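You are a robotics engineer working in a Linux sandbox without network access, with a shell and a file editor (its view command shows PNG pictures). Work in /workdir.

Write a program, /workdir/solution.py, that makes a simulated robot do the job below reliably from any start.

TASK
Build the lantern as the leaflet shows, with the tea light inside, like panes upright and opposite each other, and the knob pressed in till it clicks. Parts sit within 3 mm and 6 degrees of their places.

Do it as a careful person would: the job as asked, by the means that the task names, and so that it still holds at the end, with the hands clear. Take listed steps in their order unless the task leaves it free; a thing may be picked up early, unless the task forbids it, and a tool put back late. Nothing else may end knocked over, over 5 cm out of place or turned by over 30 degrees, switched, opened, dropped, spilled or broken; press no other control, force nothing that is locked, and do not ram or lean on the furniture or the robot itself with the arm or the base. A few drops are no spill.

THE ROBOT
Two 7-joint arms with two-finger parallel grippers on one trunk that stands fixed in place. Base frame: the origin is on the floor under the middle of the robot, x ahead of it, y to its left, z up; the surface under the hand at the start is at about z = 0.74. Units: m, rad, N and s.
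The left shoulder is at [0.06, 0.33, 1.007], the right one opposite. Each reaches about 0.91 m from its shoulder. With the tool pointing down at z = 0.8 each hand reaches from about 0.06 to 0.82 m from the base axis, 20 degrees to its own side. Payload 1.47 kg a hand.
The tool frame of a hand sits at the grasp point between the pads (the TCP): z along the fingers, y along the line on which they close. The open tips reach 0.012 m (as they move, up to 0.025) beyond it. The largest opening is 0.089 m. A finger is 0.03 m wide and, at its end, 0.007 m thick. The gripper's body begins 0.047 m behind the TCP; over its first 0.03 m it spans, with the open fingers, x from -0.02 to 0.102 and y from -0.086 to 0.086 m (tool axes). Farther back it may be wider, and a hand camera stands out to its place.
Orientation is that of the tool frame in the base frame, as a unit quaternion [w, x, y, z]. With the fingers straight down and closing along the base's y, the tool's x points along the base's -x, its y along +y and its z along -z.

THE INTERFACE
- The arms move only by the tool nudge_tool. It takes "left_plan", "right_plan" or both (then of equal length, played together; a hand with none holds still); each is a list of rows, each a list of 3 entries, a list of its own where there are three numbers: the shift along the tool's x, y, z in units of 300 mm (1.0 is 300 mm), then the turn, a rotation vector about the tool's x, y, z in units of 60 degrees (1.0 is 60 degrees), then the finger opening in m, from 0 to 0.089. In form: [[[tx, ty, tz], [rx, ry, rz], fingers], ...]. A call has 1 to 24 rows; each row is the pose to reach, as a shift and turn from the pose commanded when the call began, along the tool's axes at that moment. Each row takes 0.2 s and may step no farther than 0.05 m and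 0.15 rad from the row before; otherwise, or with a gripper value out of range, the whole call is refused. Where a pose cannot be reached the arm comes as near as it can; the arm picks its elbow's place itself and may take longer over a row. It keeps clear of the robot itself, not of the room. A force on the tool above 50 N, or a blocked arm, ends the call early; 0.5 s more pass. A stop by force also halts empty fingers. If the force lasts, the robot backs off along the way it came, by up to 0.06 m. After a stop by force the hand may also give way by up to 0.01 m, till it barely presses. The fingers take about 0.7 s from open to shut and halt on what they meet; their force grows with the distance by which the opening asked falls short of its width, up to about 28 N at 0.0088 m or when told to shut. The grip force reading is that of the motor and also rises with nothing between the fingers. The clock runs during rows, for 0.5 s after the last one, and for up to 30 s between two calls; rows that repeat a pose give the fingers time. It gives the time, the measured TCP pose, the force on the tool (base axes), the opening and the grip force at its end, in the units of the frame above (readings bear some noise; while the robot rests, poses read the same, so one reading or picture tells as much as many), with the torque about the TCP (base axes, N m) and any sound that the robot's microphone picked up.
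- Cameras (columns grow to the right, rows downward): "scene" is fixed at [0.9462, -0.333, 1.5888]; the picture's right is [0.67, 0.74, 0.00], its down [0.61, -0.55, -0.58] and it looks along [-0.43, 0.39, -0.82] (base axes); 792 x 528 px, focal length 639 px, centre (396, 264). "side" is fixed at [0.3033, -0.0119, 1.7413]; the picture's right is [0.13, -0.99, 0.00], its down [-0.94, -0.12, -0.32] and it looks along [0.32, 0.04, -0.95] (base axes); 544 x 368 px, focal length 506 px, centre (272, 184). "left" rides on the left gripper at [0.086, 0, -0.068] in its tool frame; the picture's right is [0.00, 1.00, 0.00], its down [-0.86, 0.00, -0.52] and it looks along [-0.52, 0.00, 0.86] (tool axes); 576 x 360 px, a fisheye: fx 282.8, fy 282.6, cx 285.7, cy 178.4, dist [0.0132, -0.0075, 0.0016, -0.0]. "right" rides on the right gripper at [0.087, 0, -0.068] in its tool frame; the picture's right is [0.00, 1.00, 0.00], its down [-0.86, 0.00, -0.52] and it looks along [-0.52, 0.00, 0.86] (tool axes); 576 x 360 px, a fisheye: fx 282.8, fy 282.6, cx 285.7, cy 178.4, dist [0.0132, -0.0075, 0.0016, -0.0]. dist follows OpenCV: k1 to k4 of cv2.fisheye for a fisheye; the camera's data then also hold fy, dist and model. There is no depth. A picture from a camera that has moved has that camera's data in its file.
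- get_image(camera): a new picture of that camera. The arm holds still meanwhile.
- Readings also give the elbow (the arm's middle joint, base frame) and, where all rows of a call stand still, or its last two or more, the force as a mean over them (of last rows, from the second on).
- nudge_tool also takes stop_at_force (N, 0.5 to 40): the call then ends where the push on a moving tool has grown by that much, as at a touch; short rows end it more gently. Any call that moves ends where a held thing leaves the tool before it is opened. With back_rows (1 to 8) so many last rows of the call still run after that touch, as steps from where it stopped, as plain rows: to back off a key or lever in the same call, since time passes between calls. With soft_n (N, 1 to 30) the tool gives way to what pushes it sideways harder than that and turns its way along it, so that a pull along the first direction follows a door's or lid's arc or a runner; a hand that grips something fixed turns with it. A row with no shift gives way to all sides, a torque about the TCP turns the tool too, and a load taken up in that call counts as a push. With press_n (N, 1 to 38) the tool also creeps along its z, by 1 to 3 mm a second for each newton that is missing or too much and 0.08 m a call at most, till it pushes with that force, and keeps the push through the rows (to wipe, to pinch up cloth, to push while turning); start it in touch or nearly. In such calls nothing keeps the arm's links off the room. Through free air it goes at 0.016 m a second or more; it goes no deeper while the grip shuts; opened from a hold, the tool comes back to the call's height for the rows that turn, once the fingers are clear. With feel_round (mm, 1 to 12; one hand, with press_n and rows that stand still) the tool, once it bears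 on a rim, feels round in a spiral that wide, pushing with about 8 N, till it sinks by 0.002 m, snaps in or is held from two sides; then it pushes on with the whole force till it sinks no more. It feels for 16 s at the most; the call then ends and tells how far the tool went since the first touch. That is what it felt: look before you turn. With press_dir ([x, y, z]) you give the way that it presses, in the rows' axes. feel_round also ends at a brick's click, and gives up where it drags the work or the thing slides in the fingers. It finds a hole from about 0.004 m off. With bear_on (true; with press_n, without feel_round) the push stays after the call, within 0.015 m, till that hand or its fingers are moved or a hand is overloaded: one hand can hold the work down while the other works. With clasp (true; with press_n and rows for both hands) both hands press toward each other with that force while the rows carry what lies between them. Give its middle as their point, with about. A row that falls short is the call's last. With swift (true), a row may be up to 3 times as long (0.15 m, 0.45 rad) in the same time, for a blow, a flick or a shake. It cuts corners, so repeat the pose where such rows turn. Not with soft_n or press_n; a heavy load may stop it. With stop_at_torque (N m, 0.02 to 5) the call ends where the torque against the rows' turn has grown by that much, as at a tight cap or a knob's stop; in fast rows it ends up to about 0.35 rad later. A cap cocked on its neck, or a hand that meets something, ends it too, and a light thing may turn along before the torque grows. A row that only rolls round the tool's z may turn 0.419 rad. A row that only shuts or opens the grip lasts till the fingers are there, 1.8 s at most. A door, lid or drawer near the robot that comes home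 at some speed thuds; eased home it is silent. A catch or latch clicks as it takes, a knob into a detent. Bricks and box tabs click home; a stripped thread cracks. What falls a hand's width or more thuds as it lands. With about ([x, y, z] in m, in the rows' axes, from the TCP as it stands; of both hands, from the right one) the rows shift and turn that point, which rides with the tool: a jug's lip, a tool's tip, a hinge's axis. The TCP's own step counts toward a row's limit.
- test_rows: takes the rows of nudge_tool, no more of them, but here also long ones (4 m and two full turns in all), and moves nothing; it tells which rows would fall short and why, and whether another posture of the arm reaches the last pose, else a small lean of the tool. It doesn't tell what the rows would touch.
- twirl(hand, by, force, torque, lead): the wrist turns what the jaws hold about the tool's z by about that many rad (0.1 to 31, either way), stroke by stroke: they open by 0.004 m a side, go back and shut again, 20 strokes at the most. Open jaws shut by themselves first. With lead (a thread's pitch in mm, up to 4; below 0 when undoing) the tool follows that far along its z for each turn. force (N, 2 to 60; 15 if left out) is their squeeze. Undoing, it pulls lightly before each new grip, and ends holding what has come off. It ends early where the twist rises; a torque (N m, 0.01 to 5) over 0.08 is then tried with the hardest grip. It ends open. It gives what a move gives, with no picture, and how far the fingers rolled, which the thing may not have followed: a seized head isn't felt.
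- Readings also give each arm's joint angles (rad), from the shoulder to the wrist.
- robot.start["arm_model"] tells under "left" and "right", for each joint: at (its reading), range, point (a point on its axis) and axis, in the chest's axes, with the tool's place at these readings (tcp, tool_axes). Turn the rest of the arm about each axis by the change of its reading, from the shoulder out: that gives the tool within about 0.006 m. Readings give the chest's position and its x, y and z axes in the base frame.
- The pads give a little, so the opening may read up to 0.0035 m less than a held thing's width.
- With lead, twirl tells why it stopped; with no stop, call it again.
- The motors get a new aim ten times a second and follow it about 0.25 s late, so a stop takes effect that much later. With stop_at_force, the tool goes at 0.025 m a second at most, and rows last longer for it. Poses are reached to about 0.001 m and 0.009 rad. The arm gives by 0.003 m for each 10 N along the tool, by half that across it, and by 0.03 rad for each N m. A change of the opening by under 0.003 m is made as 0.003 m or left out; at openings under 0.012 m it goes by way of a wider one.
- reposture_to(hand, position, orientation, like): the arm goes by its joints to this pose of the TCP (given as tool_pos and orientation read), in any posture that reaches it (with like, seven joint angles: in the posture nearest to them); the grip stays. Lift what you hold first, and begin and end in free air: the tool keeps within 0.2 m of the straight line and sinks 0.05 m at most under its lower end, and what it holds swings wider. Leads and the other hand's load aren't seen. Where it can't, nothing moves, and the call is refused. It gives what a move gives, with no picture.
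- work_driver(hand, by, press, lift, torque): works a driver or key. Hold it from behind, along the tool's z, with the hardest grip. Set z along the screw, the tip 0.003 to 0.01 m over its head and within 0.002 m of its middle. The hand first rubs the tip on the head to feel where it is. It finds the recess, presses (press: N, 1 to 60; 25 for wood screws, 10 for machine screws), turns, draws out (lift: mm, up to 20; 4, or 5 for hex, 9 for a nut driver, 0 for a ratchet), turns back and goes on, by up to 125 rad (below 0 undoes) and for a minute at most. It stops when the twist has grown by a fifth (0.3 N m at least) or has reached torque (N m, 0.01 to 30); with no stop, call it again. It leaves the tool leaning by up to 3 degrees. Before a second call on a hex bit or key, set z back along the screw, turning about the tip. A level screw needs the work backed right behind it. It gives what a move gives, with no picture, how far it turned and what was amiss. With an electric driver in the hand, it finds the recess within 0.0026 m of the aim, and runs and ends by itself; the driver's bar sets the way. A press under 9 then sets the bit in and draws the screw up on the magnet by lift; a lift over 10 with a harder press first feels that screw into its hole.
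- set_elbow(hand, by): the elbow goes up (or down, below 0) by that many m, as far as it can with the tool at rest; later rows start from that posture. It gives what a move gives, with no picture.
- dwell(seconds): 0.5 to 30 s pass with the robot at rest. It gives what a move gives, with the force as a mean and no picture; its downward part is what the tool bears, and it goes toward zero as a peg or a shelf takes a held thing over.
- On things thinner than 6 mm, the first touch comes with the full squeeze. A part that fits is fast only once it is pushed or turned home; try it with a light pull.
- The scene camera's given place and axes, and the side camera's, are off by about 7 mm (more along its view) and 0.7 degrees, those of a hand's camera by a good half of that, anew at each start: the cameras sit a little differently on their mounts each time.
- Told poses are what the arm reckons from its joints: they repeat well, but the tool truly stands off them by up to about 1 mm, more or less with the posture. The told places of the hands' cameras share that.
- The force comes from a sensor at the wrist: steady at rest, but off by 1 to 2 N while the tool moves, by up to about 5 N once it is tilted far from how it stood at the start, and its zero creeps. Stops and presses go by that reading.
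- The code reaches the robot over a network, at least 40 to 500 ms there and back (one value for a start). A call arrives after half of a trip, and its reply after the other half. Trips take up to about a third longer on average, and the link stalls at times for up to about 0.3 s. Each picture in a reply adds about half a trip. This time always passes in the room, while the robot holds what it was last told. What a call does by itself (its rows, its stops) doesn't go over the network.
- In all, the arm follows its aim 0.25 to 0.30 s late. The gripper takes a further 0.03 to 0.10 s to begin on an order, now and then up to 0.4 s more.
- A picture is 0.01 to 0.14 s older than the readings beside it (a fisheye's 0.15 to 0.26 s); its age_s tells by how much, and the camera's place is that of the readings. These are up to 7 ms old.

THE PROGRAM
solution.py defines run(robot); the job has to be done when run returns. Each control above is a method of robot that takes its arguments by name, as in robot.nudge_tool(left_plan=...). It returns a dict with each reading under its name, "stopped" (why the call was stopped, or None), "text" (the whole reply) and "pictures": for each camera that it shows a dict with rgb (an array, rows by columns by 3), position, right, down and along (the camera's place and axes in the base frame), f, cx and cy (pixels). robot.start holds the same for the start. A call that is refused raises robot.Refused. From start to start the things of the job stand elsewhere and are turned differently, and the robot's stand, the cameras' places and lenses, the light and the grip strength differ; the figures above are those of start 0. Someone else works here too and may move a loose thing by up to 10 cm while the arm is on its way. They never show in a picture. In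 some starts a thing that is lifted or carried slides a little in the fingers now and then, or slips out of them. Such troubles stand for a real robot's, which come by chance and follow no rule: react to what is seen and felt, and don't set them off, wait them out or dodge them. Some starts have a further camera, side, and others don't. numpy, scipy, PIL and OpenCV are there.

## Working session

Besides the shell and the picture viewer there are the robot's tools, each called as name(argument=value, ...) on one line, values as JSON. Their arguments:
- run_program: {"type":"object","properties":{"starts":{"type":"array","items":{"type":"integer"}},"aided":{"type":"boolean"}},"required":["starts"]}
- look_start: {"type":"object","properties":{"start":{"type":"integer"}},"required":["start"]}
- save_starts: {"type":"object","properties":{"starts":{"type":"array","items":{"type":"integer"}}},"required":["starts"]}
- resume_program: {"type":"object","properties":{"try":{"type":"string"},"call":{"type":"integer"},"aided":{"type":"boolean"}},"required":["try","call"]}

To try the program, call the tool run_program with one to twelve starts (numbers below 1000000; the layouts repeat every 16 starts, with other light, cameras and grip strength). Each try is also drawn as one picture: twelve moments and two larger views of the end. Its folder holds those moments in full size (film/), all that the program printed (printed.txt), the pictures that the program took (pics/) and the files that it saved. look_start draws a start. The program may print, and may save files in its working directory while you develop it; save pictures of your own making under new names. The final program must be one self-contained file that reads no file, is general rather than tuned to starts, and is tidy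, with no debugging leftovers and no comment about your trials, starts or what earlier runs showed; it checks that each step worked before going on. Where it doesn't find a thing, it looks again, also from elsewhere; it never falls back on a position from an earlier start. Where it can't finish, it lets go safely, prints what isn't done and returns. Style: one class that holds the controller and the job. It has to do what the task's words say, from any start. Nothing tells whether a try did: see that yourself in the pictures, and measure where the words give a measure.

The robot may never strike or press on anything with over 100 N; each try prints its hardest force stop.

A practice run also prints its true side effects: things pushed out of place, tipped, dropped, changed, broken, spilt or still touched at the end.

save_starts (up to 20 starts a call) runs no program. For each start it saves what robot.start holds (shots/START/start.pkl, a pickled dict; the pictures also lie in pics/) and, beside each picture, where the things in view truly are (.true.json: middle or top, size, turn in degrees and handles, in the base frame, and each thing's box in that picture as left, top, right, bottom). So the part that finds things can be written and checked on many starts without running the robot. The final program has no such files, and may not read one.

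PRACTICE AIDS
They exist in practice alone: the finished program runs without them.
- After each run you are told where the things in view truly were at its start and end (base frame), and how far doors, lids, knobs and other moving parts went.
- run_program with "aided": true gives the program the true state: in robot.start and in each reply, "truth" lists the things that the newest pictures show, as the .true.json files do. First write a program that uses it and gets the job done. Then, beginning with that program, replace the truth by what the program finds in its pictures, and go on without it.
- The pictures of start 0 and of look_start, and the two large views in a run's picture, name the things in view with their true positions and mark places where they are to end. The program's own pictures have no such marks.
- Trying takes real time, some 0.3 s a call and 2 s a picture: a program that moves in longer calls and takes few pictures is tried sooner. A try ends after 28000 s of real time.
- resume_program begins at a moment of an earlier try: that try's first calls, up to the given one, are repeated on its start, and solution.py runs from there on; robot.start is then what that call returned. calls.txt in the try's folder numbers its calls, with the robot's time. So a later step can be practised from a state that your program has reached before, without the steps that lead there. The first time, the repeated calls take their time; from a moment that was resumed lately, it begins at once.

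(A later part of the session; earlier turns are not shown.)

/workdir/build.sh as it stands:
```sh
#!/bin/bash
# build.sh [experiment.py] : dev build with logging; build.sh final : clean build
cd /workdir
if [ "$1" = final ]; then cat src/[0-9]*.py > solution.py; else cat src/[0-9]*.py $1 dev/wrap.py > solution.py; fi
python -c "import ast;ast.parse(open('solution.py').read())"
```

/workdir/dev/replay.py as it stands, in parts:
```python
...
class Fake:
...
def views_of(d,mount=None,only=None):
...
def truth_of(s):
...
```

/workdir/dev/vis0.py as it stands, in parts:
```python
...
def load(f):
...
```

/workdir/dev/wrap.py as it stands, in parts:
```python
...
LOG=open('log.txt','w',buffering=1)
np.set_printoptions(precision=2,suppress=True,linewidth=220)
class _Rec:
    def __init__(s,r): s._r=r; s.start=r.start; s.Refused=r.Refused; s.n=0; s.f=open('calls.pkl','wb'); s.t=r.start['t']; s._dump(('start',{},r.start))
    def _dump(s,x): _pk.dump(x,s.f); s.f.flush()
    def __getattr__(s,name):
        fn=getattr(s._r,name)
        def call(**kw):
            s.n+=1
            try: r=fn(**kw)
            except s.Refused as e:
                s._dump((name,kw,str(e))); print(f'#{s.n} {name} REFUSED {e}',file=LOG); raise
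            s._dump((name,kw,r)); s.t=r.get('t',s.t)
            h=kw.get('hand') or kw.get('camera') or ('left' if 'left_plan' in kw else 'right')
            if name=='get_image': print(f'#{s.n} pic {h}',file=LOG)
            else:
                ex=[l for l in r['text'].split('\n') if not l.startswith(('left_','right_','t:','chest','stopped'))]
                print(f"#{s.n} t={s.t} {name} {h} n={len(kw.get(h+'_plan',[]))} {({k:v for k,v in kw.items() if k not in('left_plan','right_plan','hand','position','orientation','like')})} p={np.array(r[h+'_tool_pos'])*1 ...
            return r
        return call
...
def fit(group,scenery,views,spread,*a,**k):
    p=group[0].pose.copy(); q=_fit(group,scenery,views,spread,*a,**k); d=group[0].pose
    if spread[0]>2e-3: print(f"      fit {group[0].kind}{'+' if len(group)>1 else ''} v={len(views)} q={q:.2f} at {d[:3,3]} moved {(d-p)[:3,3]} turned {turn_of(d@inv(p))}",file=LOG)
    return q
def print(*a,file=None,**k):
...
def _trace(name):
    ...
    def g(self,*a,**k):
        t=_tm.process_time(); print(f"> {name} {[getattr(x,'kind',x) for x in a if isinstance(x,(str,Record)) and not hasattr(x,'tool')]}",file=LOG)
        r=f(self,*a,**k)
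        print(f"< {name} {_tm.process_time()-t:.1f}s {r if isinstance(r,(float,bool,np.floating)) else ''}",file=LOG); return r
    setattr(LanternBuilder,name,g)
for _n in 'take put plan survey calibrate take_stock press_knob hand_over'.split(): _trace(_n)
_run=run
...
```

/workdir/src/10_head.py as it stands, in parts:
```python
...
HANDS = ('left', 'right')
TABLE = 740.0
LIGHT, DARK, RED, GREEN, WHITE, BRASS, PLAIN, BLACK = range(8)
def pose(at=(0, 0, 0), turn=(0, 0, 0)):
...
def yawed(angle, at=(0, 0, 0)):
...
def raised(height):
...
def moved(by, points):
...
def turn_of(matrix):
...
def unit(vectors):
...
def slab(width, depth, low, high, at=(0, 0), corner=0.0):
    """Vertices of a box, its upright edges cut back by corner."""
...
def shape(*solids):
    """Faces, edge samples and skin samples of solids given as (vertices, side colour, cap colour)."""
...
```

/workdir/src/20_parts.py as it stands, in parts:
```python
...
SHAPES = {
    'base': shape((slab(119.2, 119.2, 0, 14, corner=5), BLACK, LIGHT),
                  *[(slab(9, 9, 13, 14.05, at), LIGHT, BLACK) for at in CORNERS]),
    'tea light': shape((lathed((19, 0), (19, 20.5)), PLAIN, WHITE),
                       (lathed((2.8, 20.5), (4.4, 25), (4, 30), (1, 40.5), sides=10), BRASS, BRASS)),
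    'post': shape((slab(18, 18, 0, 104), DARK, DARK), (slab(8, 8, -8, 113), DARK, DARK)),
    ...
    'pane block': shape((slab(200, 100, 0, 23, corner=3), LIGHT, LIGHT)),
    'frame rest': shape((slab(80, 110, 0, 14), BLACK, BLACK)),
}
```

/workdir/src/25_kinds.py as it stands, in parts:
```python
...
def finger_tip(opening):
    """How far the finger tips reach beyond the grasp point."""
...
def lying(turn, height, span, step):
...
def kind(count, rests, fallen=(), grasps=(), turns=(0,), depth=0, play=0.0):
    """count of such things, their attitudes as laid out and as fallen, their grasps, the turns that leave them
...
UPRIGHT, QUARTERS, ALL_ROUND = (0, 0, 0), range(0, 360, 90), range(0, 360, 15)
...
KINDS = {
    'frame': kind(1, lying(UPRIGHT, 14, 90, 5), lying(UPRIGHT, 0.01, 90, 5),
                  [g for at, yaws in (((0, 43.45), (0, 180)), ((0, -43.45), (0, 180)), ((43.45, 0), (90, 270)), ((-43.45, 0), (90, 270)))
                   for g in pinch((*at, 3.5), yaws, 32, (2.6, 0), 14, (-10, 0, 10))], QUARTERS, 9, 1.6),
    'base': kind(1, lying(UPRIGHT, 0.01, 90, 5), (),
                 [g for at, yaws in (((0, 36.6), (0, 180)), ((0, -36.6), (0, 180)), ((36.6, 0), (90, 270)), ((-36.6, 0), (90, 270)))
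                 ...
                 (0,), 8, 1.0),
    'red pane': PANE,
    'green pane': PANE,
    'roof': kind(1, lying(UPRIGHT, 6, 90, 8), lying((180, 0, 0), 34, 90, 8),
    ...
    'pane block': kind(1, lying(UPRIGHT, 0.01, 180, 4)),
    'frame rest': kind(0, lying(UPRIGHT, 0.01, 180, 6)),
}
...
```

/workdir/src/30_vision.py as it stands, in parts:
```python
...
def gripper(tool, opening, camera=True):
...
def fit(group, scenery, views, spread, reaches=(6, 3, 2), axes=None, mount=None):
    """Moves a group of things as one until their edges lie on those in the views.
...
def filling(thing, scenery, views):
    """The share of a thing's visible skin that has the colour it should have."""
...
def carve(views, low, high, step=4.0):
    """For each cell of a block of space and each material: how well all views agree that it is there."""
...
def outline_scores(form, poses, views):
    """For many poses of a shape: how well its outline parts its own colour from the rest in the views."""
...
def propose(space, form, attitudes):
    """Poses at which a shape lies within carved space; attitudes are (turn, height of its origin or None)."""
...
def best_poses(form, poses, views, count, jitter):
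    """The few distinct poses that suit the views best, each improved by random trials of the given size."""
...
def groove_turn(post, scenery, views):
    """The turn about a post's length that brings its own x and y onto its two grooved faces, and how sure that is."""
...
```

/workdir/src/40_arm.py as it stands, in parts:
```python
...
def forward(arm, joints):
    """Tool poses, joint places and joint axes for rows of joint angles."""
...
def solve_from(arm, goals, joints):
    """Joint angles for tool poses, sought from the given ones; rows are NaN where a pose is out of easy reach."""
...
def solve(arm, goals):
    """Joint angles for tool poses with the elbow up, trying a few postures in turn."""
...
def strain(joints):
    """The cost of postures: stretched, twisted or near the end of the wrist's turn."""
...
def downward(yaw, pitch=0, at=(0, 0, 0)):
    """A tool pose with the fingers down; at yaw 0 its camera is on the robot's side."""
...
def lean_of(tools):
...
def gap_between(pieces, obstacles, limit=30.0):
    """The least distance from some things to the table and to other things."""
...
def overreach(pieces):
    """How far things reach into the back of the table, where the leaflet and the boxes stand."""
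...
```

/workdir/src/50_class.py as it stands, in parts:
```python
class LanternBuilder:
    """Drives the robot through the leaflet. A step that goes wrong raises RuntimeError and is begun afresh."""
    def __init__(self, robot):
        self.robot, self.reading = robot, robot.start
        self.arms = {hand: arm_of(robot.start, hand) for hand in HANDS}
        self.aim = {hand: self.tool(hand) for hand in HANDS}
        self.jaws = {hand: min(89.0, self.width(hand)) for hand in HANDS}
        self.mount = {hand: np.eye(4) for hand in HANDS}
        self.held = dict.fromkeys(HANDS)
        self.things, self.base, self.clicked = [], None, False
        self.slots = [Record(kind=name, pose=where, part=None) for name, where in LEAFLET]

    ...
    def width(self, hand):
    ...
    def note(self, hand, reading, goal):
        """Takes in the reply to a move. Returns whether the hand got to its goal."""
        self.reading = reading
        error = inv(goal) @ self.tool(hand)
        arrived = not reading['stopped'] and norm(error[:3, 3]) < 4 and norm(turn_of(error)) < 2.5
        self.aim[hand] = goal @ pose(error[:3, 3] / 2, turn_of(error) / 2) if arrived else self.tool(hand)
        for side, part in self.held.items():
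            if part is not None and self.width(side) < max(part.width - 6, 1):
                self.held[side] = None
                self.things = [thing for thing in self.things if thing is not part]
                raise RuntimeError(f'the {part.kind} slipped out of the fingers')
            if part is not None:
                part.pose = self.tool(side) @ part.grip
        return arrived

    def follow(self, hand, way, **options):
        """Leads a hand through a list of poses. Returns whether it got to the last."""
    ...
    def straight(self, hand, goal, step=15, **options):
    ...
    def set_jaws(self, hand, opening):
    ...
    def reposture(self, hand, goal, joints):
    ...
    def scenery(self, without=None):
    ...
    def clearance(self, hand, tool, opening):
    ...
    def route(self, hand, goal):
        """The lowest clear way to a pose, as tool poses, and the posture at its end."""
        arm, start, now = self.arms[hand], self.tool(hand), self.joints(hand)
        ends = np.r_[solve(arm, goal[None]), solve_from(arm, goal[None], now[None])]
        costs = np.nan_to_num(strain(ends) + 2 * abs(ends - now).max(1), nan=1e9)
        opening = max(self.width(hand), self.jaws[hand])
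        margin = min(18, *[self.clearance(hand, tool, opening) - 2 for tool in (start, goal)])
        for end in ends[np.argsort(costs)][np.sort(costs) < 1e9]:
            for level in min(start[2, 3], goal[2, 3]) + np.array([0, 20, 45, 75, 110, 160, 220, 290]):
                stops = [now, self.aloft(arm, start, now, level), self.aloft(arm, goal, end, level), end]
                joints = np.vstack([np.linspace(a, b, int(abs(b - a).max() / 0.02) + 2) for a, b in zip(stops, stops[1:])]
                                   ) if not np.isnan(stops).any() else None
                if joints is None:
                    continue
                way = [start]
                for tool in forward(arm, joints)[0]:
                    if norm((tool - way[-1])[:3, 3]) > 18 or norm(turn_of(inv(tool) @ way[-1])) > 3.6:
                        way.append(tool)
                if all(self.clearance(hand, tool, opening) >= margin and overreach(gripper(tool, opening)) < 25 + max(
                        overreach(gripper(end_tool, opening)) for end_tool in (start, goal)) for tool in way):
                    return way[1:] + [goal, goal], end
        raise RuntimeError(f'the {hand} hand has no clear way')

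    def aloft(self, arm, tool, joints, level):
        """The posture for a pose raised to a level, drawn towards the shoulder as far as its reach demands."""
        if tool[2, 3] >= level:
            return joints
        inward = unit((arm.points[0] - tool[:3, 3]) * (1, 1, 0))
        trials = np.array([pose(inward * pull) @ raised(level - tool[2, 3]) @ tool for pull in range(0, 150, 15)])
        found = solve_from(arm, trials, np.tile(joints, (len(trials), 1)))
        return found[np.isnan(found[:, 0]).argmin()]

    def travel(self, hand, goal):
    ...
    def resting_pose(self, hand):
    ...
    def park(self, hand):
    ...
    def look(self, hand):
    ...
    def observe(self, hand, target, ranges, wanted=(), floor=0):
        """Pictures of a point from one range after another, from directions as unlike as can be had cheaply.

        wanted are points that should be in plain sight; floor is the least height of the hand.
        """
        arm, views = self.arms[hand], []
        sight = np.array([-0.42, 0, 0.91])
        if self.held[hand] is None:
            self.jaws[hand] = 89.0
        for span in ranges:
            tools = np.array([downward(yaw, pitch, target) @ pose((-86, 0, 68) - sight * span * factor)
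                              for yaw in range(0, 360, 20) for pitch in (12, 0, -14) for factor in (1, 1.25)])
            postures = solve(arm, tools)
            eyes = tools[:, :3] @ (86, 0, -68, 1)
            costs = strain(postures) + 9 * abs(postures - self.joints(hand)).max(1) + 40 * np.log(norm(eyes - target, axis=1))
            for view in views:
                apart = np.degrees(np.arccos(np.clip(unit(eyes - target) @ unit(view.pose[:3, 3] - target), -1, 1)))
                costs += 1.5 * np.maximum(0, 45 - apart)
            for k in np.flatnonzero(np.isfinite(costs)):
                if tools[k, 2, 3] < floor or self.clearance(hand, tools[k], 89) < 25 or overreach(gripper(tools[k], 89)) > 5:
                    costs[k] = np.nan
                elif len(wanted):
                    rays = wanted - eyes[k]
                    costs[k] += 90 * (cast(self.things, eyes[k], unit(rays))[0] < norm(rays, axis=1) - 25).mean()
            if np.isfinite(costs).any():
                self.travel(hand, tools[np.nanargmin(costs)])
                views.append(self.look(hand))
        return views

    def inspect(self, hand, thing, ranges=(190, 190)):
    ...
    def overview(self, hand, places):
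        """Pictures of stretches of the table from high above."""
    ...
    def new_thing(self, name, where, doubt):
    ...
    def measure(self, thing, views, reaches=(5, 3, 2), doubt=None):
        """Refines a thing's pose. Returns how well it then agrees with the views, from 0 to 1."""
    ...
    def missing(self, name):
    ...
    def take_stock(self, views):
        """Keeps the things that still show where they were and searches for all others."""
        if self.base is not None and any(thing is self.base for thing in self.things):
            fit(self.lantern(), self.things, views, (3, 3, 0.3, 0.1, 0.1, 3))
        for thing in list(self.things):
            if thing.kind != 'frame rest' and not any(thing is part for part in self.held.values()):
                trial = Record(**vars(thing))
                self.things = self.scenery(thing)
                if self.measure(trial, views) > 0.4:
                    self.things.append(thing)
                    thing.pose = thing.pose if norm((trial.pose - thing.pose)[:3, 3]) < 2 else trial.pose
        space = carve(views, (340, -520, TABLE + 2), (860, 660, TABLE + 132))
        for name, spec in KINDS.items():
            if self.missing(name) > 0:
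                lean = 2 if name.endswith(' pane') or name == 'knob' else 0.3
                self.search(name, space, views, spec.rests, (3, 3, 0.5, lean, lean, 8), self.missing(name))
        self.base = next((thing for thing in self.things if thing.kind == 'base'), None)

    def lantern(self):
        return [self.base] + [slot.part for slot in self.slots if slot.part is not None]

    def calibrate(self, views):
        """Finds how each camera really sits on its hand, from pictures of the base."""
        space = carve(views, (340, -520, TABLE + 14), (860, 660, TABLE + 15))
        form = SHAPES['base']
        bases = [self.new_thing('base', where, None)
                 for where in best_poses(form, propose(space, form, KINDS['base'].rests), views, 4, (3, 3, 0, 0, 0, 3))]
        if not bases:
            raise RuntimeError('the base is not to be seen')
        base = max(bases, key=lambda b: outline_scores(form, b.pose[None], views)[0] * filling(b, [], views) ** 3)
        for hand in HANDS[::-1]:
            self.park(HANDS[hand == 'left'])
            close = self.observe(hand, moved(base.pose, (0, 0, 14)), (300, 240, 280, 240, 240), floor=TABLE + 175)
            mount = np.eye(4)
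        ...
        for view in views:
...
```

View /workdir/view/a.png

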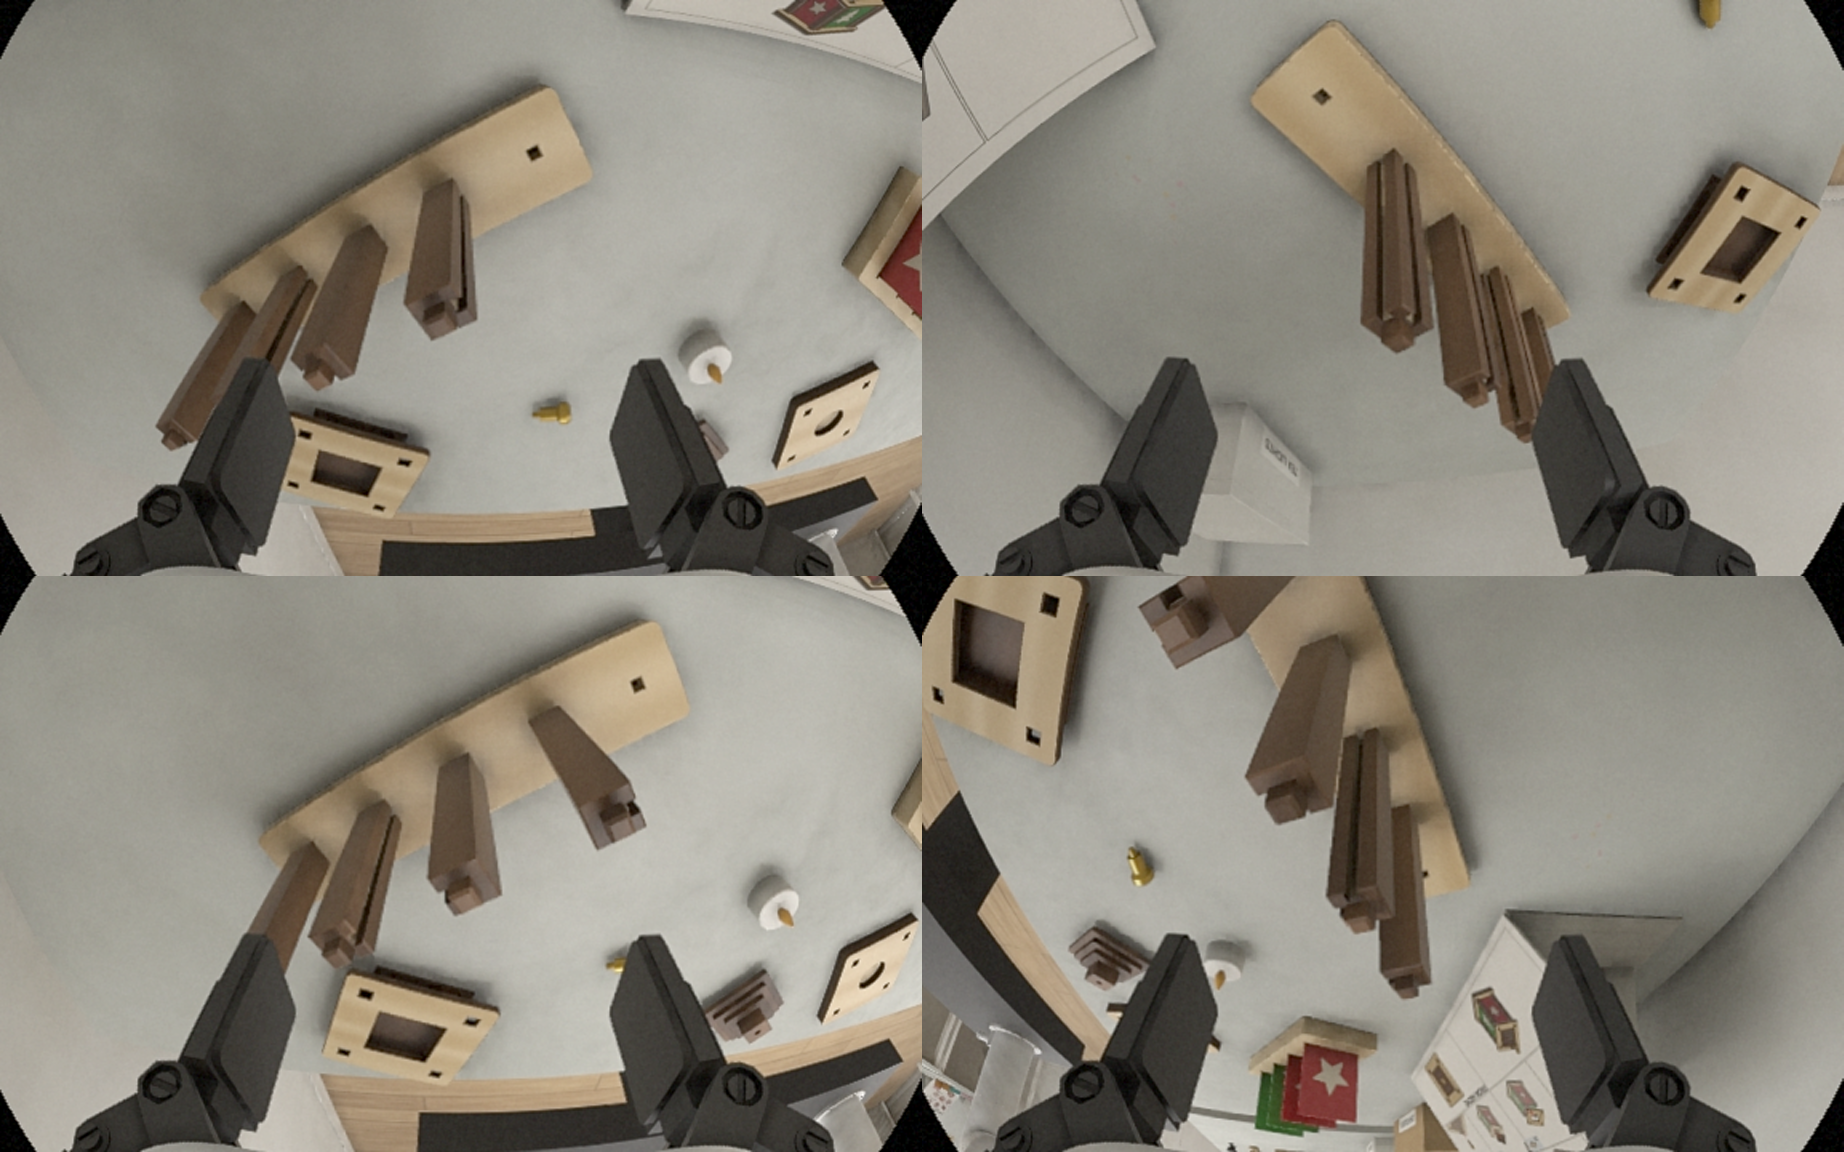

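```bash
cd /workdir; python - <<'EOF'
import re
p='src/50_class.py'; s=open(p).read()
s=s.replace("space = carve(views, (340, -520, TABLE + 14), (860, 660, TABLE + 15))","space = carve(views, (340, -520, TABLE + 2), (860, 660, TABLE + 15))")
s=s.replace("self.things, self.base, self.clicked = [], None, False","self.things, self.base, self.calibrated, self.clicked = [], None, False, False")
s=s.replace("""        for view in views:
            view.pose = view.told @ self.mount[view.hand]
""","""        for view in views:
            view.pose = view.told @ self.mount[view.hand]
        self.calibrated = True
""")
s=s.replace("""        self.reading = reading
        error =""","""        self.reading = reading
        self.sounds += reading['text'].count('click')
        error =""")
s=s.replace("self.held = dict.fromkeys(HANDS)","self.held, self.sounds = dict.fromkeys(HANDS), 0")
old=s[s.index("        margin = min(18, *["):s.index("    def aloft")]
new='''        tight = [(tool[:3, 3], self.clearance(hand, tool, opening) - 2) for tool in (start, goal)]
        spill = 25 + max(overreach(gripper(tool, opening)) for tool in (start, goal))

        def clear(tool):
            margin = min(25, *[gap + 0.25 * norm(tool[:3, 3] - at) for at, gap in tight])
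            return self.clearance(hand, tool, opening) >= margin and overreach(gripper(tool, opening)) < spill

        for end in ends[np.argsort(costs)][np.sort(costs) < 1e9]:
            for level in min(start[2, 3], goal[2, 3]) + np.array([0, 20, 45, 75, 110, 160, 220, 290]):
                stops = [now, self.aloft(arm, start, now, level), self.aloft(arm, goal, end, level), end]
                if np.isnan(stops).any():
                    continue
                joints = np.vstack([np.linspace(a, b, int(abs(b - a).max() / 0.02) + 2) for a, b in zip(stops, stops[1:])])
                way = [start]
                for tool in forward(arm, joints)[0]:
                    if norm((tool - way[-1])[:3, 3]) > 18 or norm(turn_of(inv(tool) @ way[-1])) > 3.6:
                        way.append(tool)
                if all(map(clear, way)):
                    return way[1:] + [goal, goal], end
        raise RuntimeError(f'the {hand} hand has no clear way')

'''
s=s.replace(old,new)
s=s.replace("""        self.base = next((thing for thing in self.things if thing.kind == 'base'), None)
""","""        self.base = next((thing for thing in self.things if thing.kind == 'base'), None)
        for frame in self.loose('frame'):
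            if self.missing('frame rest') > 0 and abs(frame.pose[2, 3] - TABLE - 14) < 3:
                self.things.append(self.new_thing('frame rest', raised(-14) @ frame.pose, None))
""")
s=s.replace("            if self.missing(name) > 0:\n","            if self.missing(name) > 0 and spec.rests:\n")
open(p,'w').write(s)
p='src/25_kinds.py'; s=open(p).read()
s=s.replace("kind(0, lying(UPRIGHT, 0.01, 180, 6))","kind(1, ())")
open(p,'w').write(s)
p='src/20_parts.py'; s=open(p).read()
s=s.replace("slab(80, 110, 0, 14)","slab(110, 110, 0, 13)")
open(p,'w').write(s)
EOF
cat > src/60_job.py <<'EOF'

    def survey(self):
        views = self.overview('left', [(600, 450), (600, 250), (600, 50)]) + self.overview('right', [(600, 300), (600, 100)])
        if not self.calibrated:
            self.calibrate(views)
        self.take_stock(views)

    def loose(self, name):
        return [thing for thing in self.things if thing.kind == name and not any(thing is slot.part for slot in self.slots)]

    # ---- Choosing grasps

    def effort(self, hand, tools, rise):
        """The cost of tool poses that the hand must also reach from above, and their postures; NaN out of reach."""
        _, first, index = np.unique(tools.reshape(-1, 16).round(2) + 0.0, axis=0, return_index=True, return_inverse=True)
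        distinct, arm = tools.reshape(-1, 4, 4)[first], self.arms[hand]
        low, high = np.full((2, len(first), 7), np.nan)
        upright = lean_of(distinct) < 103
        low[upright] = solve(arm, distinct[upright])
        reached = ~np.isnan(low[:, 0])
        if reached.any():
            high[reached] = solve_from(arm, raised(rise) @ distinct[reached], low[reached])
        costs = np.maximum(strain(low), strain(high)) + 0.3 * lean_of(distinct)
        return costs[index].reshape(tools.shape[:-2]), low[index].reshape(*tools.shape[:-2], 7)

    def crowding(self, part, tool, opening):
        """The cost of having the open hand at a pose among the other things."""
        obstacles, pieces = self.scenery(part), gripper(tool, opening)
        if gap_between(pieces, obstacles, 2) < 0.6:
            return np.inf
        gap = min(gap_between(gripper(tool @ raised(-back), opening), obstacles, 8) for back in (7, 40))
        return 6 * (8 - gap) + 2 * overreach(pieces)

    def plan(self, part, goals, hands=HANDS):
        """The best hand and grasp for bringing a part to any one of some poses, or None."""
        spec = KINDS[part.kind]
        grasps = [grasp for grasp in spec.grasps if lean_of(part.pose @ grasp.tool) < 62]
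        holds, options = np.array([grasp.tool for grasp in grasps]), []
        for hand in hands:
            (pick, first), (place, second) = (self.effort(hand, part.pose @ holds, 45),
                                              self.effort(hand, np.array(goals)[:, None] @ holds, spec.depth + 20))
            costs = pick + place + [grasp.cost for grasp in grasps] + 1.5 * abs(first - second).max(2)
            options += [(costs[g, k], hand, g, k) for g, k in np.argwhere(np.isfinite(costs))]
        best, at_pick = None, {}
        for cost, hand, g, k in sorted(options):
            if best is not None and cost >= best.cost:
                break
            grasp, tool = grasps[k], part.pose @ holds[k]
            if k not in at_pick:
                fits = part is self.base or gap_between(gripper(tool, grasp.opening), [part], 2) > 0.5
                at_pick[k] = self.crowding(part, tool, grasp.opening) if fits else np.inf
            cost += at_pick[k]
            if cost < (best.cost if best else np.inf):
                cost += self.crowding(part, goals[g] @ holds[k], grasp.width + 9)
            if cost < (best.cost if best else np.inf):
                best = Record(cost=cost, hand=hand, grasp=grasp, goal=g)
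        return best

    def stretch(self, hand, point):
        return norm((point - self.arms[hand].points[0])[..., :2], axis=-1)

    def building_spot(self):
        """Where the base should stand: in easy reach of both hands, apart from the other things, near where it is."""
        turn = turn_of(self.base.pose)[2]
        spots = np.array([self.base.pose] + [yawed(turn + yaw, (x, y, TABLE)) for x in range(455, 640, 12)
                                             for y in range(-180, 181, 12) for yaw in (0, -15, 15, -30, 30, 45)])
        points = np.vstack([moved(thing.pose, thing.shape.skin[:120]) for thing in self.scenery(self.base)])
        gaps = np.array([abs(moved(inv(spot), points)[:, :2]).max(1).min() - 60 for spot in spots])
        costs = (np.maximum(0, np.maximum(*[self.stretch(hand, spots[:, :3, 3]) for hand in HANDS]) - 600)
                 + 2 * np.maximum(0, 45 - gaps) + 1000 * (gaps < 12) + 0.1 * norm((spots - spots[0])[:, :3, 3], axis=1)
                 + 0.2 * abs(turn_of(inv(spots[0]) @ spots)[:, 2]))
        return spots[costs.argmin()] if costs.min() < costs[0] - 35 else None

    # ---- Taking and putting

    def examine(self, part):
        """Measures a loose part from close by. Returns the views."""
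        hand = min(HANDS, key=lambda side: self.stretch(side, part.pose[:3, 3]))
        self.park(HANDS[hand == 'left'])
        views = self.inspect(hand, part)
        if self.measure(part, views, (7, 4, 2, 2)) < 0.45:
            raise RuntimeError(f'the {part.kind} is not where it was seen')
        if part.kind == 'post':
            turn, certainty = groove_turn(part, self.things, views)
            print('grooves', turn, round(certainty, 2))
            part.pose = part.pose @ yawed(turn)
        return views

    def find_in_hand(self, hand, view, doubt, reaches):
        part, tool = self.held[hand], self.tool(hand)
        fit([part], self.things, [view], doubt, reaches, axes=tool)
        part.grip = inv(tool) @ part.pose

    def take(self, hand, part, grasp, views):
        self.park(HANDS[hand == 'left'])
        self.jaws[hand] = grasp.opening
        self.travel(hand, part.pose @ grasp.tool @ raised(-40))
        view = self.look(hand)
        if self.measure(Record(**vars(part)), [view], (3, 2), (1, 1, 0.3, 0.3, 0.3, 1)) < 0.3:
            raise RuntimeError(f'the {part.kind} is not where it was seen')
        self.measure(part, views + [view], (3, 2), (1.5, 1.5, 0.5, 0.5, 0.5, 2))
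        goal = part.pose @ grasp.tool
        self.straight(hand, goal @ raised(-30))
        self.straight(hand, goal, 3, stop_at_force=5)
        if norm((self.tool(hand) - goal)[:3, 3]) > 3:
            raise RuntimeError(f'the fingers met something before the {part.kind}')
        self.set_jaws(hand, 0)
        if abs(self.width(hand) - grasp.width + 1) > 3.2 or self.width(hand) < 1:
            raise RuntimeError(f'the fingers did not close on the {part.kind}')
        off = inv(self.tool(hand)) @ part.pose @ grasp.tool
        part.grip = pose(off[:3, 3] * (1, 0, 1), turn_of(off) * (0, 1, 0)) @ inv(grasp.tool)
        part.origin, part.width, part.pose = part.pose, self.width(hand), self.tool(hand) @ part.grip
        self.held[hand] = part
        self.find_in_hand(hand, self.look(hand), (1, 0.4, 0.3, 0.4, 0.4, 0.3), (3, 2))
        self.straight(hand, raised(8 if part is self.base else 30) @ self.aim[hand], 6)

    def seat(self, slot):
        """The pose for a slot, taken from the parts that it will touch."""
        under = {'red pane': 'post', 'green pane': 'post', 'frame': 'post', 'roof': 'frame', 'knob': 'roof'}.get(slot.kind)
        bearers = [other for other in self.slots if other.kind == under and norm((other.pose - slot.pose)[:2, 3]) < 65]
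        if not bearers:
            return self.base.pose @ slot.pose, []
        corners = np.array(slab(12, 12, 0, 0))
        nominal = np.vstack([moved(self.base.pose @ other.pose, corners + (0, 0, other.part.shape.high[2])) for other in bearers])
        actual = np.vstack([moved(other.part.pose, corners + (0, 0, other.part.shape.high[2])) for other in bearers])
        a, b = ((points - points.mean(0)) @ (1, 1j, 0) for points in (nominal, actual))
        shift = pose(actual.mean(0) * (1, 1, 0)) @ yawed(np.angle(b @ a.conj(), deg=True)) @ pose(-nominal.mean(0) * (1, 1, 0))
        return shift @ self.base.pose @ slot.pose, [other.part for other in bearers]

    def sight(self, hand, slot):
        """Measures the lantern and the held part in one picture."""
        view = self.look(hand)
        if fit(self.lantern(), self.things, [view], (3, 3, 0.3, 0.05, 0.05, 2), (6, 3, 2), axes=self.base.pose) < 0.4:
            raise RuntimeError('the lantern is not where it was seen')
        for bearer in self.seat(slot)[1]:
            fit([bearer], self.things, [view], (0.5, 0.5, 0.05, 0.1, 0.1, 1), (2, 2))
        self.find_in_hand(hand, view, (0.4, 0.3, 5, 0.3, 0.3, 0.3), (8, 4, 2, 2))

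    def line_up(self, hand, goal):
        """Brings the held part's foot over a goal as exactly as the joints allow."""
        part, wish = self.held[hand], goal
        for _ in range(3):
            self.straight(hand, wish @ inv(part.grip), 5)
            miss = (goal - part.pose)[:3, 3] * (1, 1, 0)
            if norm(miss) < 0.4:
                break
            wish = pose(0.8 * miss) @ wish
            self.follow(hand, [raised(6) @ wish @ inv(part.grip)] * 2)
        else:
            self.straight(hand, wish @ inv(part.grip), 5)

    def sink(self, hand, depth, force=4):
        """Lowers the hand until it meets something, gently at both ends of the way."""
        drops = [0.0]
        while drops[-1] < depth:
            drops.append(drops[-1] + (5 if 12 < drops[-1] < depth - 18 else 1.3))
        self.follow(hand, [raised(-drop) @ self.aim[hand] for drop in drops[1:]], stop_at_force=force)

    def release(self, hand):
        part, self.held[hand] = self.held[hand], None
        self.set_jaws(hand, min(89, part.width + 10))
        self.straight(hand, self.aim[hand] @ raised(-40), 8)

    def put(self, hand, slot, turn):
        part, spec = self.held[hand], KINDS[slot.kind]
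        self.travel(hand, raised(spec.depth + 16) @ self.seat(slot)[0] @ yawed(turn) @ inv(part.grip))
        for across in [(0, 0), (0, 0), (1, 0), (-1, 0), (0, 1), (0, -1), (1, 1), (-1, -1), (1, -1), (-1, 1), (2, 0), (-2, 0)]:
            self.sight(hand, slot)
            goal = self.seat(slot)[0] @ yawed(turn)
            aside = unit(self.tool(hand)[:3, 1] * (1, 1, 0))
            shift = 1.2 * spec.play * (across[0] * np.cross(aside, (0, 0, 1)) + across[1] * aside)
            self.line_up(hand, pose(shift) @ raised(spec.depth + 3) @ goal)
            self.sink(hand, spec.depth + 9)
            height = (part.pose - goal)[2, 3]
            print('height', round(height, 1))
            if height < min(2.5, spec.depth / 2) or (slot.kind == 'knob' and height < 4.5):
                break
            self.straight(hand, raised(spec.depth + 6 - height) @ self.aim[hand], 8)
        else:
            raise RuntimeError(f'the {part.kind} does not go in')
        self.release(hand)
        part.pose = goal @ yawed(-turn)
        view = self.look(hand)
        agreement = self.measure(part, [view], (3, 2), (0.7, 0.7, 0.1, 0.3, 0.3, 1.5))
        print('placed', part.kind, round(agreement, 2))
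        slot.part = part

    def set_down(self, hand, goal):
        part = self.held[hand]
        self.travel(hand, raised(8) @ goal @ inv(part.grip))
        self.sink(hand, 14)
        self.release(hand)

    def move_base(self, spot):
        views = self.examine(self.base)
        choice = self.plan(self.base, [spot @ yawed(turn) for turn in QUARTERS])
        self.take(choice.hand, self.base, choice.grasp, views)
        self.set_down(choice.hand, spot @ yawed(QUARTERS[choice.goal]))
        self.examine(self.base)

    def add(self, name):
        """Fetches a part and puts it into one of the open slots of its kind."""
        if not self.loose(name):
            raise RuntimeError(f'no {name} is to be seen')
        part = min(self.loose(name), key=lambda thing: min(self.stretch(hand, thing.pose[:3, 3]) for hand in HANDS))
        views = self.examine(part)
        ways = [(slot, turn) for slot in self.slots if slot.kind == name and slot.part is None for turn in KINDS[name].turns]
        choice = self.plan(part, [self.seat(slot)[0] @ yawed(turn) for slot, turn in ways])
        if choice is None:
            raise RuntimeError(f'no grasp brings the {name} to its place')
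        self.take(choice.hand, part, choice.grasp, views)
        self.put(choice.hand, *ways[choice.goal])

    def press_knob(self):
        knob = self.slots[-1].part
        tools = np.array([downward(yaw, 0, moved(knob.pose, (0, 0, 24 + finger_tip(0) + 12))) for yaw in range(0, 360, 20)])
        costs = np.array([self.effort(hand, tools, 20)[0] for hand in HANDS])
        side, k = np.unravel_index(np.nanargmin(costs), costs.shape)
        hand = HANDS[side]
        self.park(HANDS[hand == 'left'])
        self.jaws[hand] = 0.0
        self.travel(hand, tools[k])
        self.sink(hand, 16, 3)
        for force in (10, 18, 26, 33, 38):
            self.follow(hand, [self.aim[hand]] * 8, press_n=force)
        self.straight(hand, raised(40) @ self.aim[hand], 8)
        self.clicked = True

    def build(self):
        for hand in HANDS:
            goal = self.resting_pose(hand)
            self.reposture(hand, goal, solve(self.arms[hand], goal[None])[0])
        self.survey()
        spot = self.building_spot()
        if spot is not None:
            self.move_base(spot)
        for slot in self.slots:
            self.add(slot.kind)
        self.press_knob()
        for hand in HANDS:
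            self.park(hand)


def run(robot):
    LanternBuilder(robot).build()
EOF
cat > dev/t7.py <<'EOF'
from replay import *
for s in map(int,sys.argv[1:]):
    st=pickle.load(open(f'shots/{s}/start.pkl','rb')); b=LanternBuilder(Fake(st))
    b.things=truth_of(s)
    for t in b.things:
        t.doubt=None
        if t.kind=='knob': pass
    P=[t for t in b.things if t.kind=='post']
    b.base=[t for t in b.things if t.kind=='base'][0]
    spot=b.building_spot(); out=f'{s}: base {b.base.pose[:2,3].round()} -> {None if spot is None else spot[:2,3].round()} '
    if spot is not None:
        c=b.plan(b.base,[spot@yawed(t) for t in QUARTERS]); out+=f'({c.hand[0]}{c.cost:.0f}) ' if c else 'NONE '; b.base.pose=spot
    t0=time.time()
    for sl in b.slots:
        name=sl.kind
        if not b.loose(name): out+=f' {name}:unseen'; part=b.new_thing(name,None,None); c=None
        else:
            part=min(b.loose(name),key=lambda thing:min(b.stretch(h,thing.pose[:3,3]) for h in HANDS)); c=1
        ways=[(x,t) for x in b.slots if x.kind==name and x.part is None for t in KINDS[name].turns]
        goals=[b.seat(x)[0]@yawed(t) for x,t in ways]
        if c:
            c=b.plan(part,goals)
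            out+=f' {name[:2]}:'+(f'{c.hand[0]}{c.cost:.0f}/{lean_of(part.pose@c.grasp.tool):.0f}' if c else 'NONE')
        x=ways[c.goal if c else 0][0]; x.part=part; part.pose=b.base.pose@x.pose
    print(out,f'{time.time()-t0:.0f}s',flush=True)
EOF
python dev/t7.py 0 1 2 3 4 5 6 7 8 9 10 11 12 13 14 15
```

```text
0: base [594.  35.] -> None  te:l1/0 po:l1/0 po:l1/0 po:l1/0 po:l3/0 re:r2/0 re:l11/10 gr:r1/0 gr:r2/0 fr:l1/0 ro:l1/0 kn:l98/1 6s
1: base [512.  87.] -> None  te:l1/0 po:l1/0 po:l0/0 po:l3/0 po:l1/0 re:l4/0 re:l8/10 gr:r4/0 gr:r9/10 fr:l1/0 ro:r1/0 kn:l54/1 6s
2: base [623.   4.] -> [551.   0.] (l0)  te:l1/0 po:l1/0 po:l1/0 po:l1/0 po:l3/0 re:r1/0 re:r1/0 gr:r1/0 gr:r1/0 fr:r1/0 ro:l0/0 kn:l56/1 6s
3: base [479. -47.] -> None  te:l1/0 po:l1/0 po:l1/0 po:l1/0 po:l3/0 re:r1/0 re:l8/10 gr:r1/0 gr:r1/0 fr:l2/0 ro:r1/0 kn:l56/1 6s
4: base [477. 169.] -> [455. 120.] (l0)  te:l2/0 po:l1/0 po:l1/0 po:l2/0 po:l2/0 re:r1/0 re:r1/0 gr:r1/0 gr:r1/0 fr:l1/0 ro:l1/0 kn:l63/9 6s
5: base [520.  33.] -> None  te:r1/0 po:l1/0 po:l1/0 po:l5/0 po:l7/0 re:r1/0 re:r1/0 gr:r1/0 gr:r2/0 fr:l1/0 ro:r1/0 kn:l56/1 6s
6: base [517.   6.] -> [515.   0.] (r1)  te:l1/0 po:l1/0 po:l1/0 po:l2/0 po:l7/0 re:r1/0 re:r1/0 gr:r1/0 gr:r1/0 fr:l1/0 ro:l1/0 kn:NONE 6s
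7: base [554. -28.] -> None  te:l1/0 po:l1/0 po:l1/0 po:l1/0 po:l6/0 re:r2/0 re:r2/0 gr:r1/0 gr:r1/0 fr:l1/0 ro:r1/0 kn:l57/1 7s
8: base [562.  26.] -> None  te:l0/0 po:l1/0 po:l1/0 po:l2/0 po:l2/0 re:r2/0 re:r2/0 gr:r1/0 gr:r1/0 fr:l1/0 ro:r1/0 kn:l57/1 7s
9: base [551. -69.] -> None  te:l150/15 po:l1/0 po:l1/0 po:l2/0 po:l3/0 re:r1/0 re:r1/0 gr:r1/0 gr:r6/0 fr:l1/0 ro:r1/0 kn:l69/9 7s
10: base [701. -18.] -> [455. -72.] (r2)  te:l0/0 po:l1/0 po:l1/0 po:l2/0 po:l3/0 re:r0/0 re:r1/0 gr:r2/0 gr:r2/0 fr:l1/0 ro:l0/0 kn:l55/1 7s
11: base [498.  58.] -> [467.  60.] (r0)  te:r0/0 po:l1/0 po:l1/0 po:l3/0 po:l1/0 re:r2/0 re:r2/0 gr:r1/0 gr:r1/0 fr:l1/0 ro:r1/0 kn:l54/1 7s
12: base [461. -65.] -> None  te:r2/0 po:l1/0 po:l1/0 po:l1/0 po:l3/0 re:r2/0 re:r2/0 gr:r1/0 gr:r1/0 fr:l1/0 ro:r1/0 kn:l54/1 7s
13: base [522.  43.] -> [515.  48.] (l0)  te:l1/0 po:l1/0 po:l1/0 po:l3/0 po:l1/0 re:r1/0 re:r1/0 gr:r2/0 gr:r2/0 fr:l1/0 ro:l1/0 kn:l55/1 7s
14: base [678.   6.] -> [527. -36.] (l1)  te:l0/0 po:l1/0 po:l1/0 po:l2/0 po:l2/0 re:r2/0 re:r2/0 gr:r1/0 gr:r1/0 fr:l1/0 ro:r1/0 kn:l54/1 7s
15: base [549. 171.] -> [479.  96.] (l0)  te:r1/0 po:l1/0 po:l1/0 po:l4/0 po:l6/0 re:l7/0 re:r9/10 gr:r1/0 gr:r5/0 fr:l1/0 ro:r1/0 kn:l55/1 6s
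```

```bash
cd /workdir; python - <<'EOF'
p='src/60_job.py'; s=open(p).read()
s=s.replace('''        turn = turn_of(self.base.pose)[2]
        spots = np.array([self.base.pose] + [yawed(turn + yaw, (x, y, TABLE)) for x in range(455, 640, 12)
                                             for y in range(-180, 181, 12) for yaw in (0, -15, 15, -30, 30, 45)])
''','''        if max(self.stretch(hand, self.base.pose[:3, 3]) for hand in HANDS) < 655:
            return None
        turn = turn_of(self.base.pose)[2]
        spots = np.array([self.base.pose] + [yawed(turn + yaw, (x, y, TABLE)) for x in range(455, 640, 12)
                                             for y in range(-180, 181, 12) for yaw in (0, -14, 14, -28, 28)])
''')
open(p,'w').write(s)
p='dev/wrap.py'; s=open(p).read()
s=s.replace("s._dump((name,kw,r)); s.t=r.get('t',s.t)","s._dump((name,kw,r)); s.t=r.get('t',s.t)\n            if name=='get_image' and r.get('truth'): _T[:]=r['truth']")
s=s.replace("class _Rec:","""_T=[]
_NM={'base':'lantern base','post':'grooved post','tea light':'battery tea light','red pane':'red star pane','green pane':'green tree pane','frame':'top frame','roof':'lantern roof','knob':'brass knob'}
def _err(t):
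    mid=moved(t.pose,t.shape.middle); c=[x for x in _T if x['name']==_NM.get(t.kind,t.kind)]
    if not c: return ''
    x=min(c,key=lambda x:norm(np.array(x['centre'])*1000-mid)); yaw=np.degrees(np.arctan2(t.pose[1,0],t.pose[0,0])); per=360 if t.kind=='post' else 90
    return f" ERR {mid-np.array(x['centre'])*1000} yaw {(yaw-x['yaw']+per/2)%per-per/2:.1f} tilt {np.degrees(np.arccos(min(1,t.pose[2,2]))):.1f}/{x.get('tilt')}"
class _Rec:""")
s=s.replace("""turned {turn_of(d@inv(p))}",file=LOG)""","""turned {turn_of(d@inv(p))}"+_err(group[0]),file=LOG)""")
s=s.replace("if not l.startswith(('left_','right_','t:','chest','stopped'))","if not l.startswith(('left_','right_','t:','chest','stopped','left joints allow','right joints allow'))")
s=s.replace("'take put plan survey calibrate take_stock press_knob hand_over'","'take put plan survey calibrate take_stock press_knob hand_over examine move_base add set_down'")
s=s.replace("{r if isinstance(r,(float,bool,np.floating)) else ''}","{r if isinstance(r,(float,bool,np.floating)) else (r.hand,round(r.cost),r.goal,round(float(lean_of(a[0].pose@r.grasp.tool)))) if name=='plan' and r else [(t.kind,t.pose[:3,3].round().tolist()) for t in self.things] if name=='take_stock' else ''}")
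open(p,'w').write(s)
EOF
./build.sh
```

```text
(no output)
```

run_program(starts=[3], aided=true)

```text
start 3: the program crashed; ended at 85 s after 30 calls; force stops 0; side effects: none; picture: runs/009_start3/film.png
truly, at the start (base frame, m): lantern base middle [0.479, -0.047, 0.747], turned -71.0 degrees; grooved post middle [0.629, 0.499, 0.808], turned 120.0 degrees; grooved post middle [0.655, 0.454, 0.808], turned -150.0 degrees; grooved post middle [0.681, 0.409, 0.808], turned 120.0 degrees; grooved post middle [0.707, 0.364, 0.808], turned -150.0 degrees; battery tea light middle [0.588, 0.17, 0.76], turned -65.0 degrees; red star pane middle [0.702, 0.006, 0.797], turned -22.0 degrees; green tree pane middle [0.664, -0.086, 0.797], turned -22.0 degrees; red star pane middle [0.683, -0.04, 0.797], turned -22.0 degrees; green tree pane middle [0.645, -0.132, 0.797], turned -22.0 degrees; top frame middle [0.46, 0.453, 0.757], turned -111.0 degrees; lantern roof middle [0.46, 0.137, 0.76], turned 45.0 degrees; brass knob middle [0.53, 0.283, 0.747], turned 160.0 degrees; pane block middle [0.674, -0.062, 0.751], turned -112.0 degrees; frame rest middle [0.46, 0.453, 0.747], turned -111.0 degrees
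truly, at the end (base frame, m): lantern base middle [0.479, -0.047, 0.747], turned -71.0 degrees; grooved post middle [0.629, 0.499, 0.808], turned 120.0 degrees; grooved post middle [0.655, 0.454, 0.808], turned -150.0 degrees; grooved post middle [0.681, 0.409, 0.808], turned 120.0 degrees; grooved post middle [0.707, 0.364, 0.808], turned -150.0 degrees; battery tea light middle [0.588, 0.17, 0.76], turned -65.0 degrees; red star pane middle [0.702, 0.006, 0.797], turned -22.0 degrees; green tree pane middle [0.664, -0.086, 0.797], turned -22.0 degrees; red star pane middle [0.683, -0.04, 0.797], turned -22.0 degrees; green tree pane middle [0.645, -0.132, 0.797], turned -22.0 degrees; top frame middle [0.46, 0.453, 0.757], turned -111.0 degrees; lantern roof middle [0.46, 0.137, 0.76], turned 45.0 degrees; brass knob middle [0.53, 0.283, 0.747], turned 160.0 degrees; pane block middle [0.674, -0.062, 0.751], turned -112.0 degrees; frame rest middle [0.46, 0.453, 0.747], turned -111.0 degrees; leaflet middle [0.919, 0.07, 0.873], turned -87.0 degrees
Traceback (most recent call last):
  File "solution.py", line 1157, in run
    t=_tm.time(); r=_Rec(robot); _run(r); print('real',round(_tm.time()-t),'cpu',round(_tm.process_time()))
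                                 ~~~~^^^
  File "solution.py", line 1106, in run
    LanternBuilder(robot).build()
    ~~~~~~~~~~~~~~~~~~~~~~~~~~~^^
  File "solution.py", line 1094, in build
    self.survey()
    ~~~~~~~~~~~^^
  File "solution.py", line 1151, in g
    r=f(self,*a,**k)
  File "solution.py", line 864, in survey
    self.calibrate(views)
    ~~~~~~~~~~~~~~^^^^^^^
  File "solution.py", line 1151, in g
    r=f(self,*a,**k)
  File "solution.py", line 852, in calibrate
    if min(fit([Record(**vars(base))], [], [view], [1e-3] * 6, (2,)) for view in close) < 0.6:
       ~~~^^^^^^^^^^^^^^^^^^^^^^^^^^^^^^^^^^^^^^^^^^^^^^^^^^^^^^^^^^^^^^^^^^^^^^^^^^^^^
ValueError: min() iterable argument is empty
```

```bash
cd /workdir; cat > dev/t6.py <<'EOF'
from replay import *
b,V=views_of('runs/009_start3'); views=list(V.values())
space = carve(views, (340, -520, TABLE + 2), (860, 660, TABLE + 15))
form = SHAPES['base']
P=propose(space, form, KINDS['base'].rests); print(len(P), (norm(P[:,:2,3]-(479,-47),axis=1)<10).sum())
for w in best_poses(form, P, views, 4, (3, 3, 0, 0, 0, 3)):
    t=b.new_thing('base',w,None); print(w[:3,3],outline_scores(form,w[None],views),filling(t,[],views))
EOF
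python dev/t6.py
```

```text
2500 161
[460.26 457.07 740.01] [0.62] 0.7069902951556787
[486.41 -42.91 740.01] [0.45] 0.7454290840346904
[483.93 -32.34 740.01] [0.45] 0.7362469091958582
[458.29 469.63 740.01] [0.29] 0.6243358822644876
```

```bash
cd /workdir; python - <<'EOF'
p='src/50_class.py'; s=open(p).read()
old=s[s.index("        form = SHAPES['base']\n"):s.index("        for hand in HANDS[::-1]:")]
new='''        poses = propose(space, SHAPES['base'], KINDS['base'].rests)
        cells = ((poses[:, :3, 3] + (0, 0, 12) - space.low) / space.step).round().astype(int)
        solid = space.agreement[np.ravel_multi_index(cells.T, space.size, mode='clip'), LIGHT] > 0.4
        found = best_poses(SHAPES['base'], poses[solid], views, 3, (3, 3, 0, 0, 0, 3))
        if not found:
            raise RuntimeError('the base is not to be seen')
        base = self.new_thing('base', found[0], None)
'''
s=s.replace(old,new)
s=s.replace("            if min(fit([Record(**vars(base))], [], [view], [1e-3] * 6, (2,)) for view in close) < 0.6:","            if len(close) < 3 or min(fit([Record(**vars(base))], [], [view], [1e-3] * 6, (2,)) for view in close) < 0.6:")
open(p,'w').write(s)
EOF
./build.sh
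```

```text
(no output)
```

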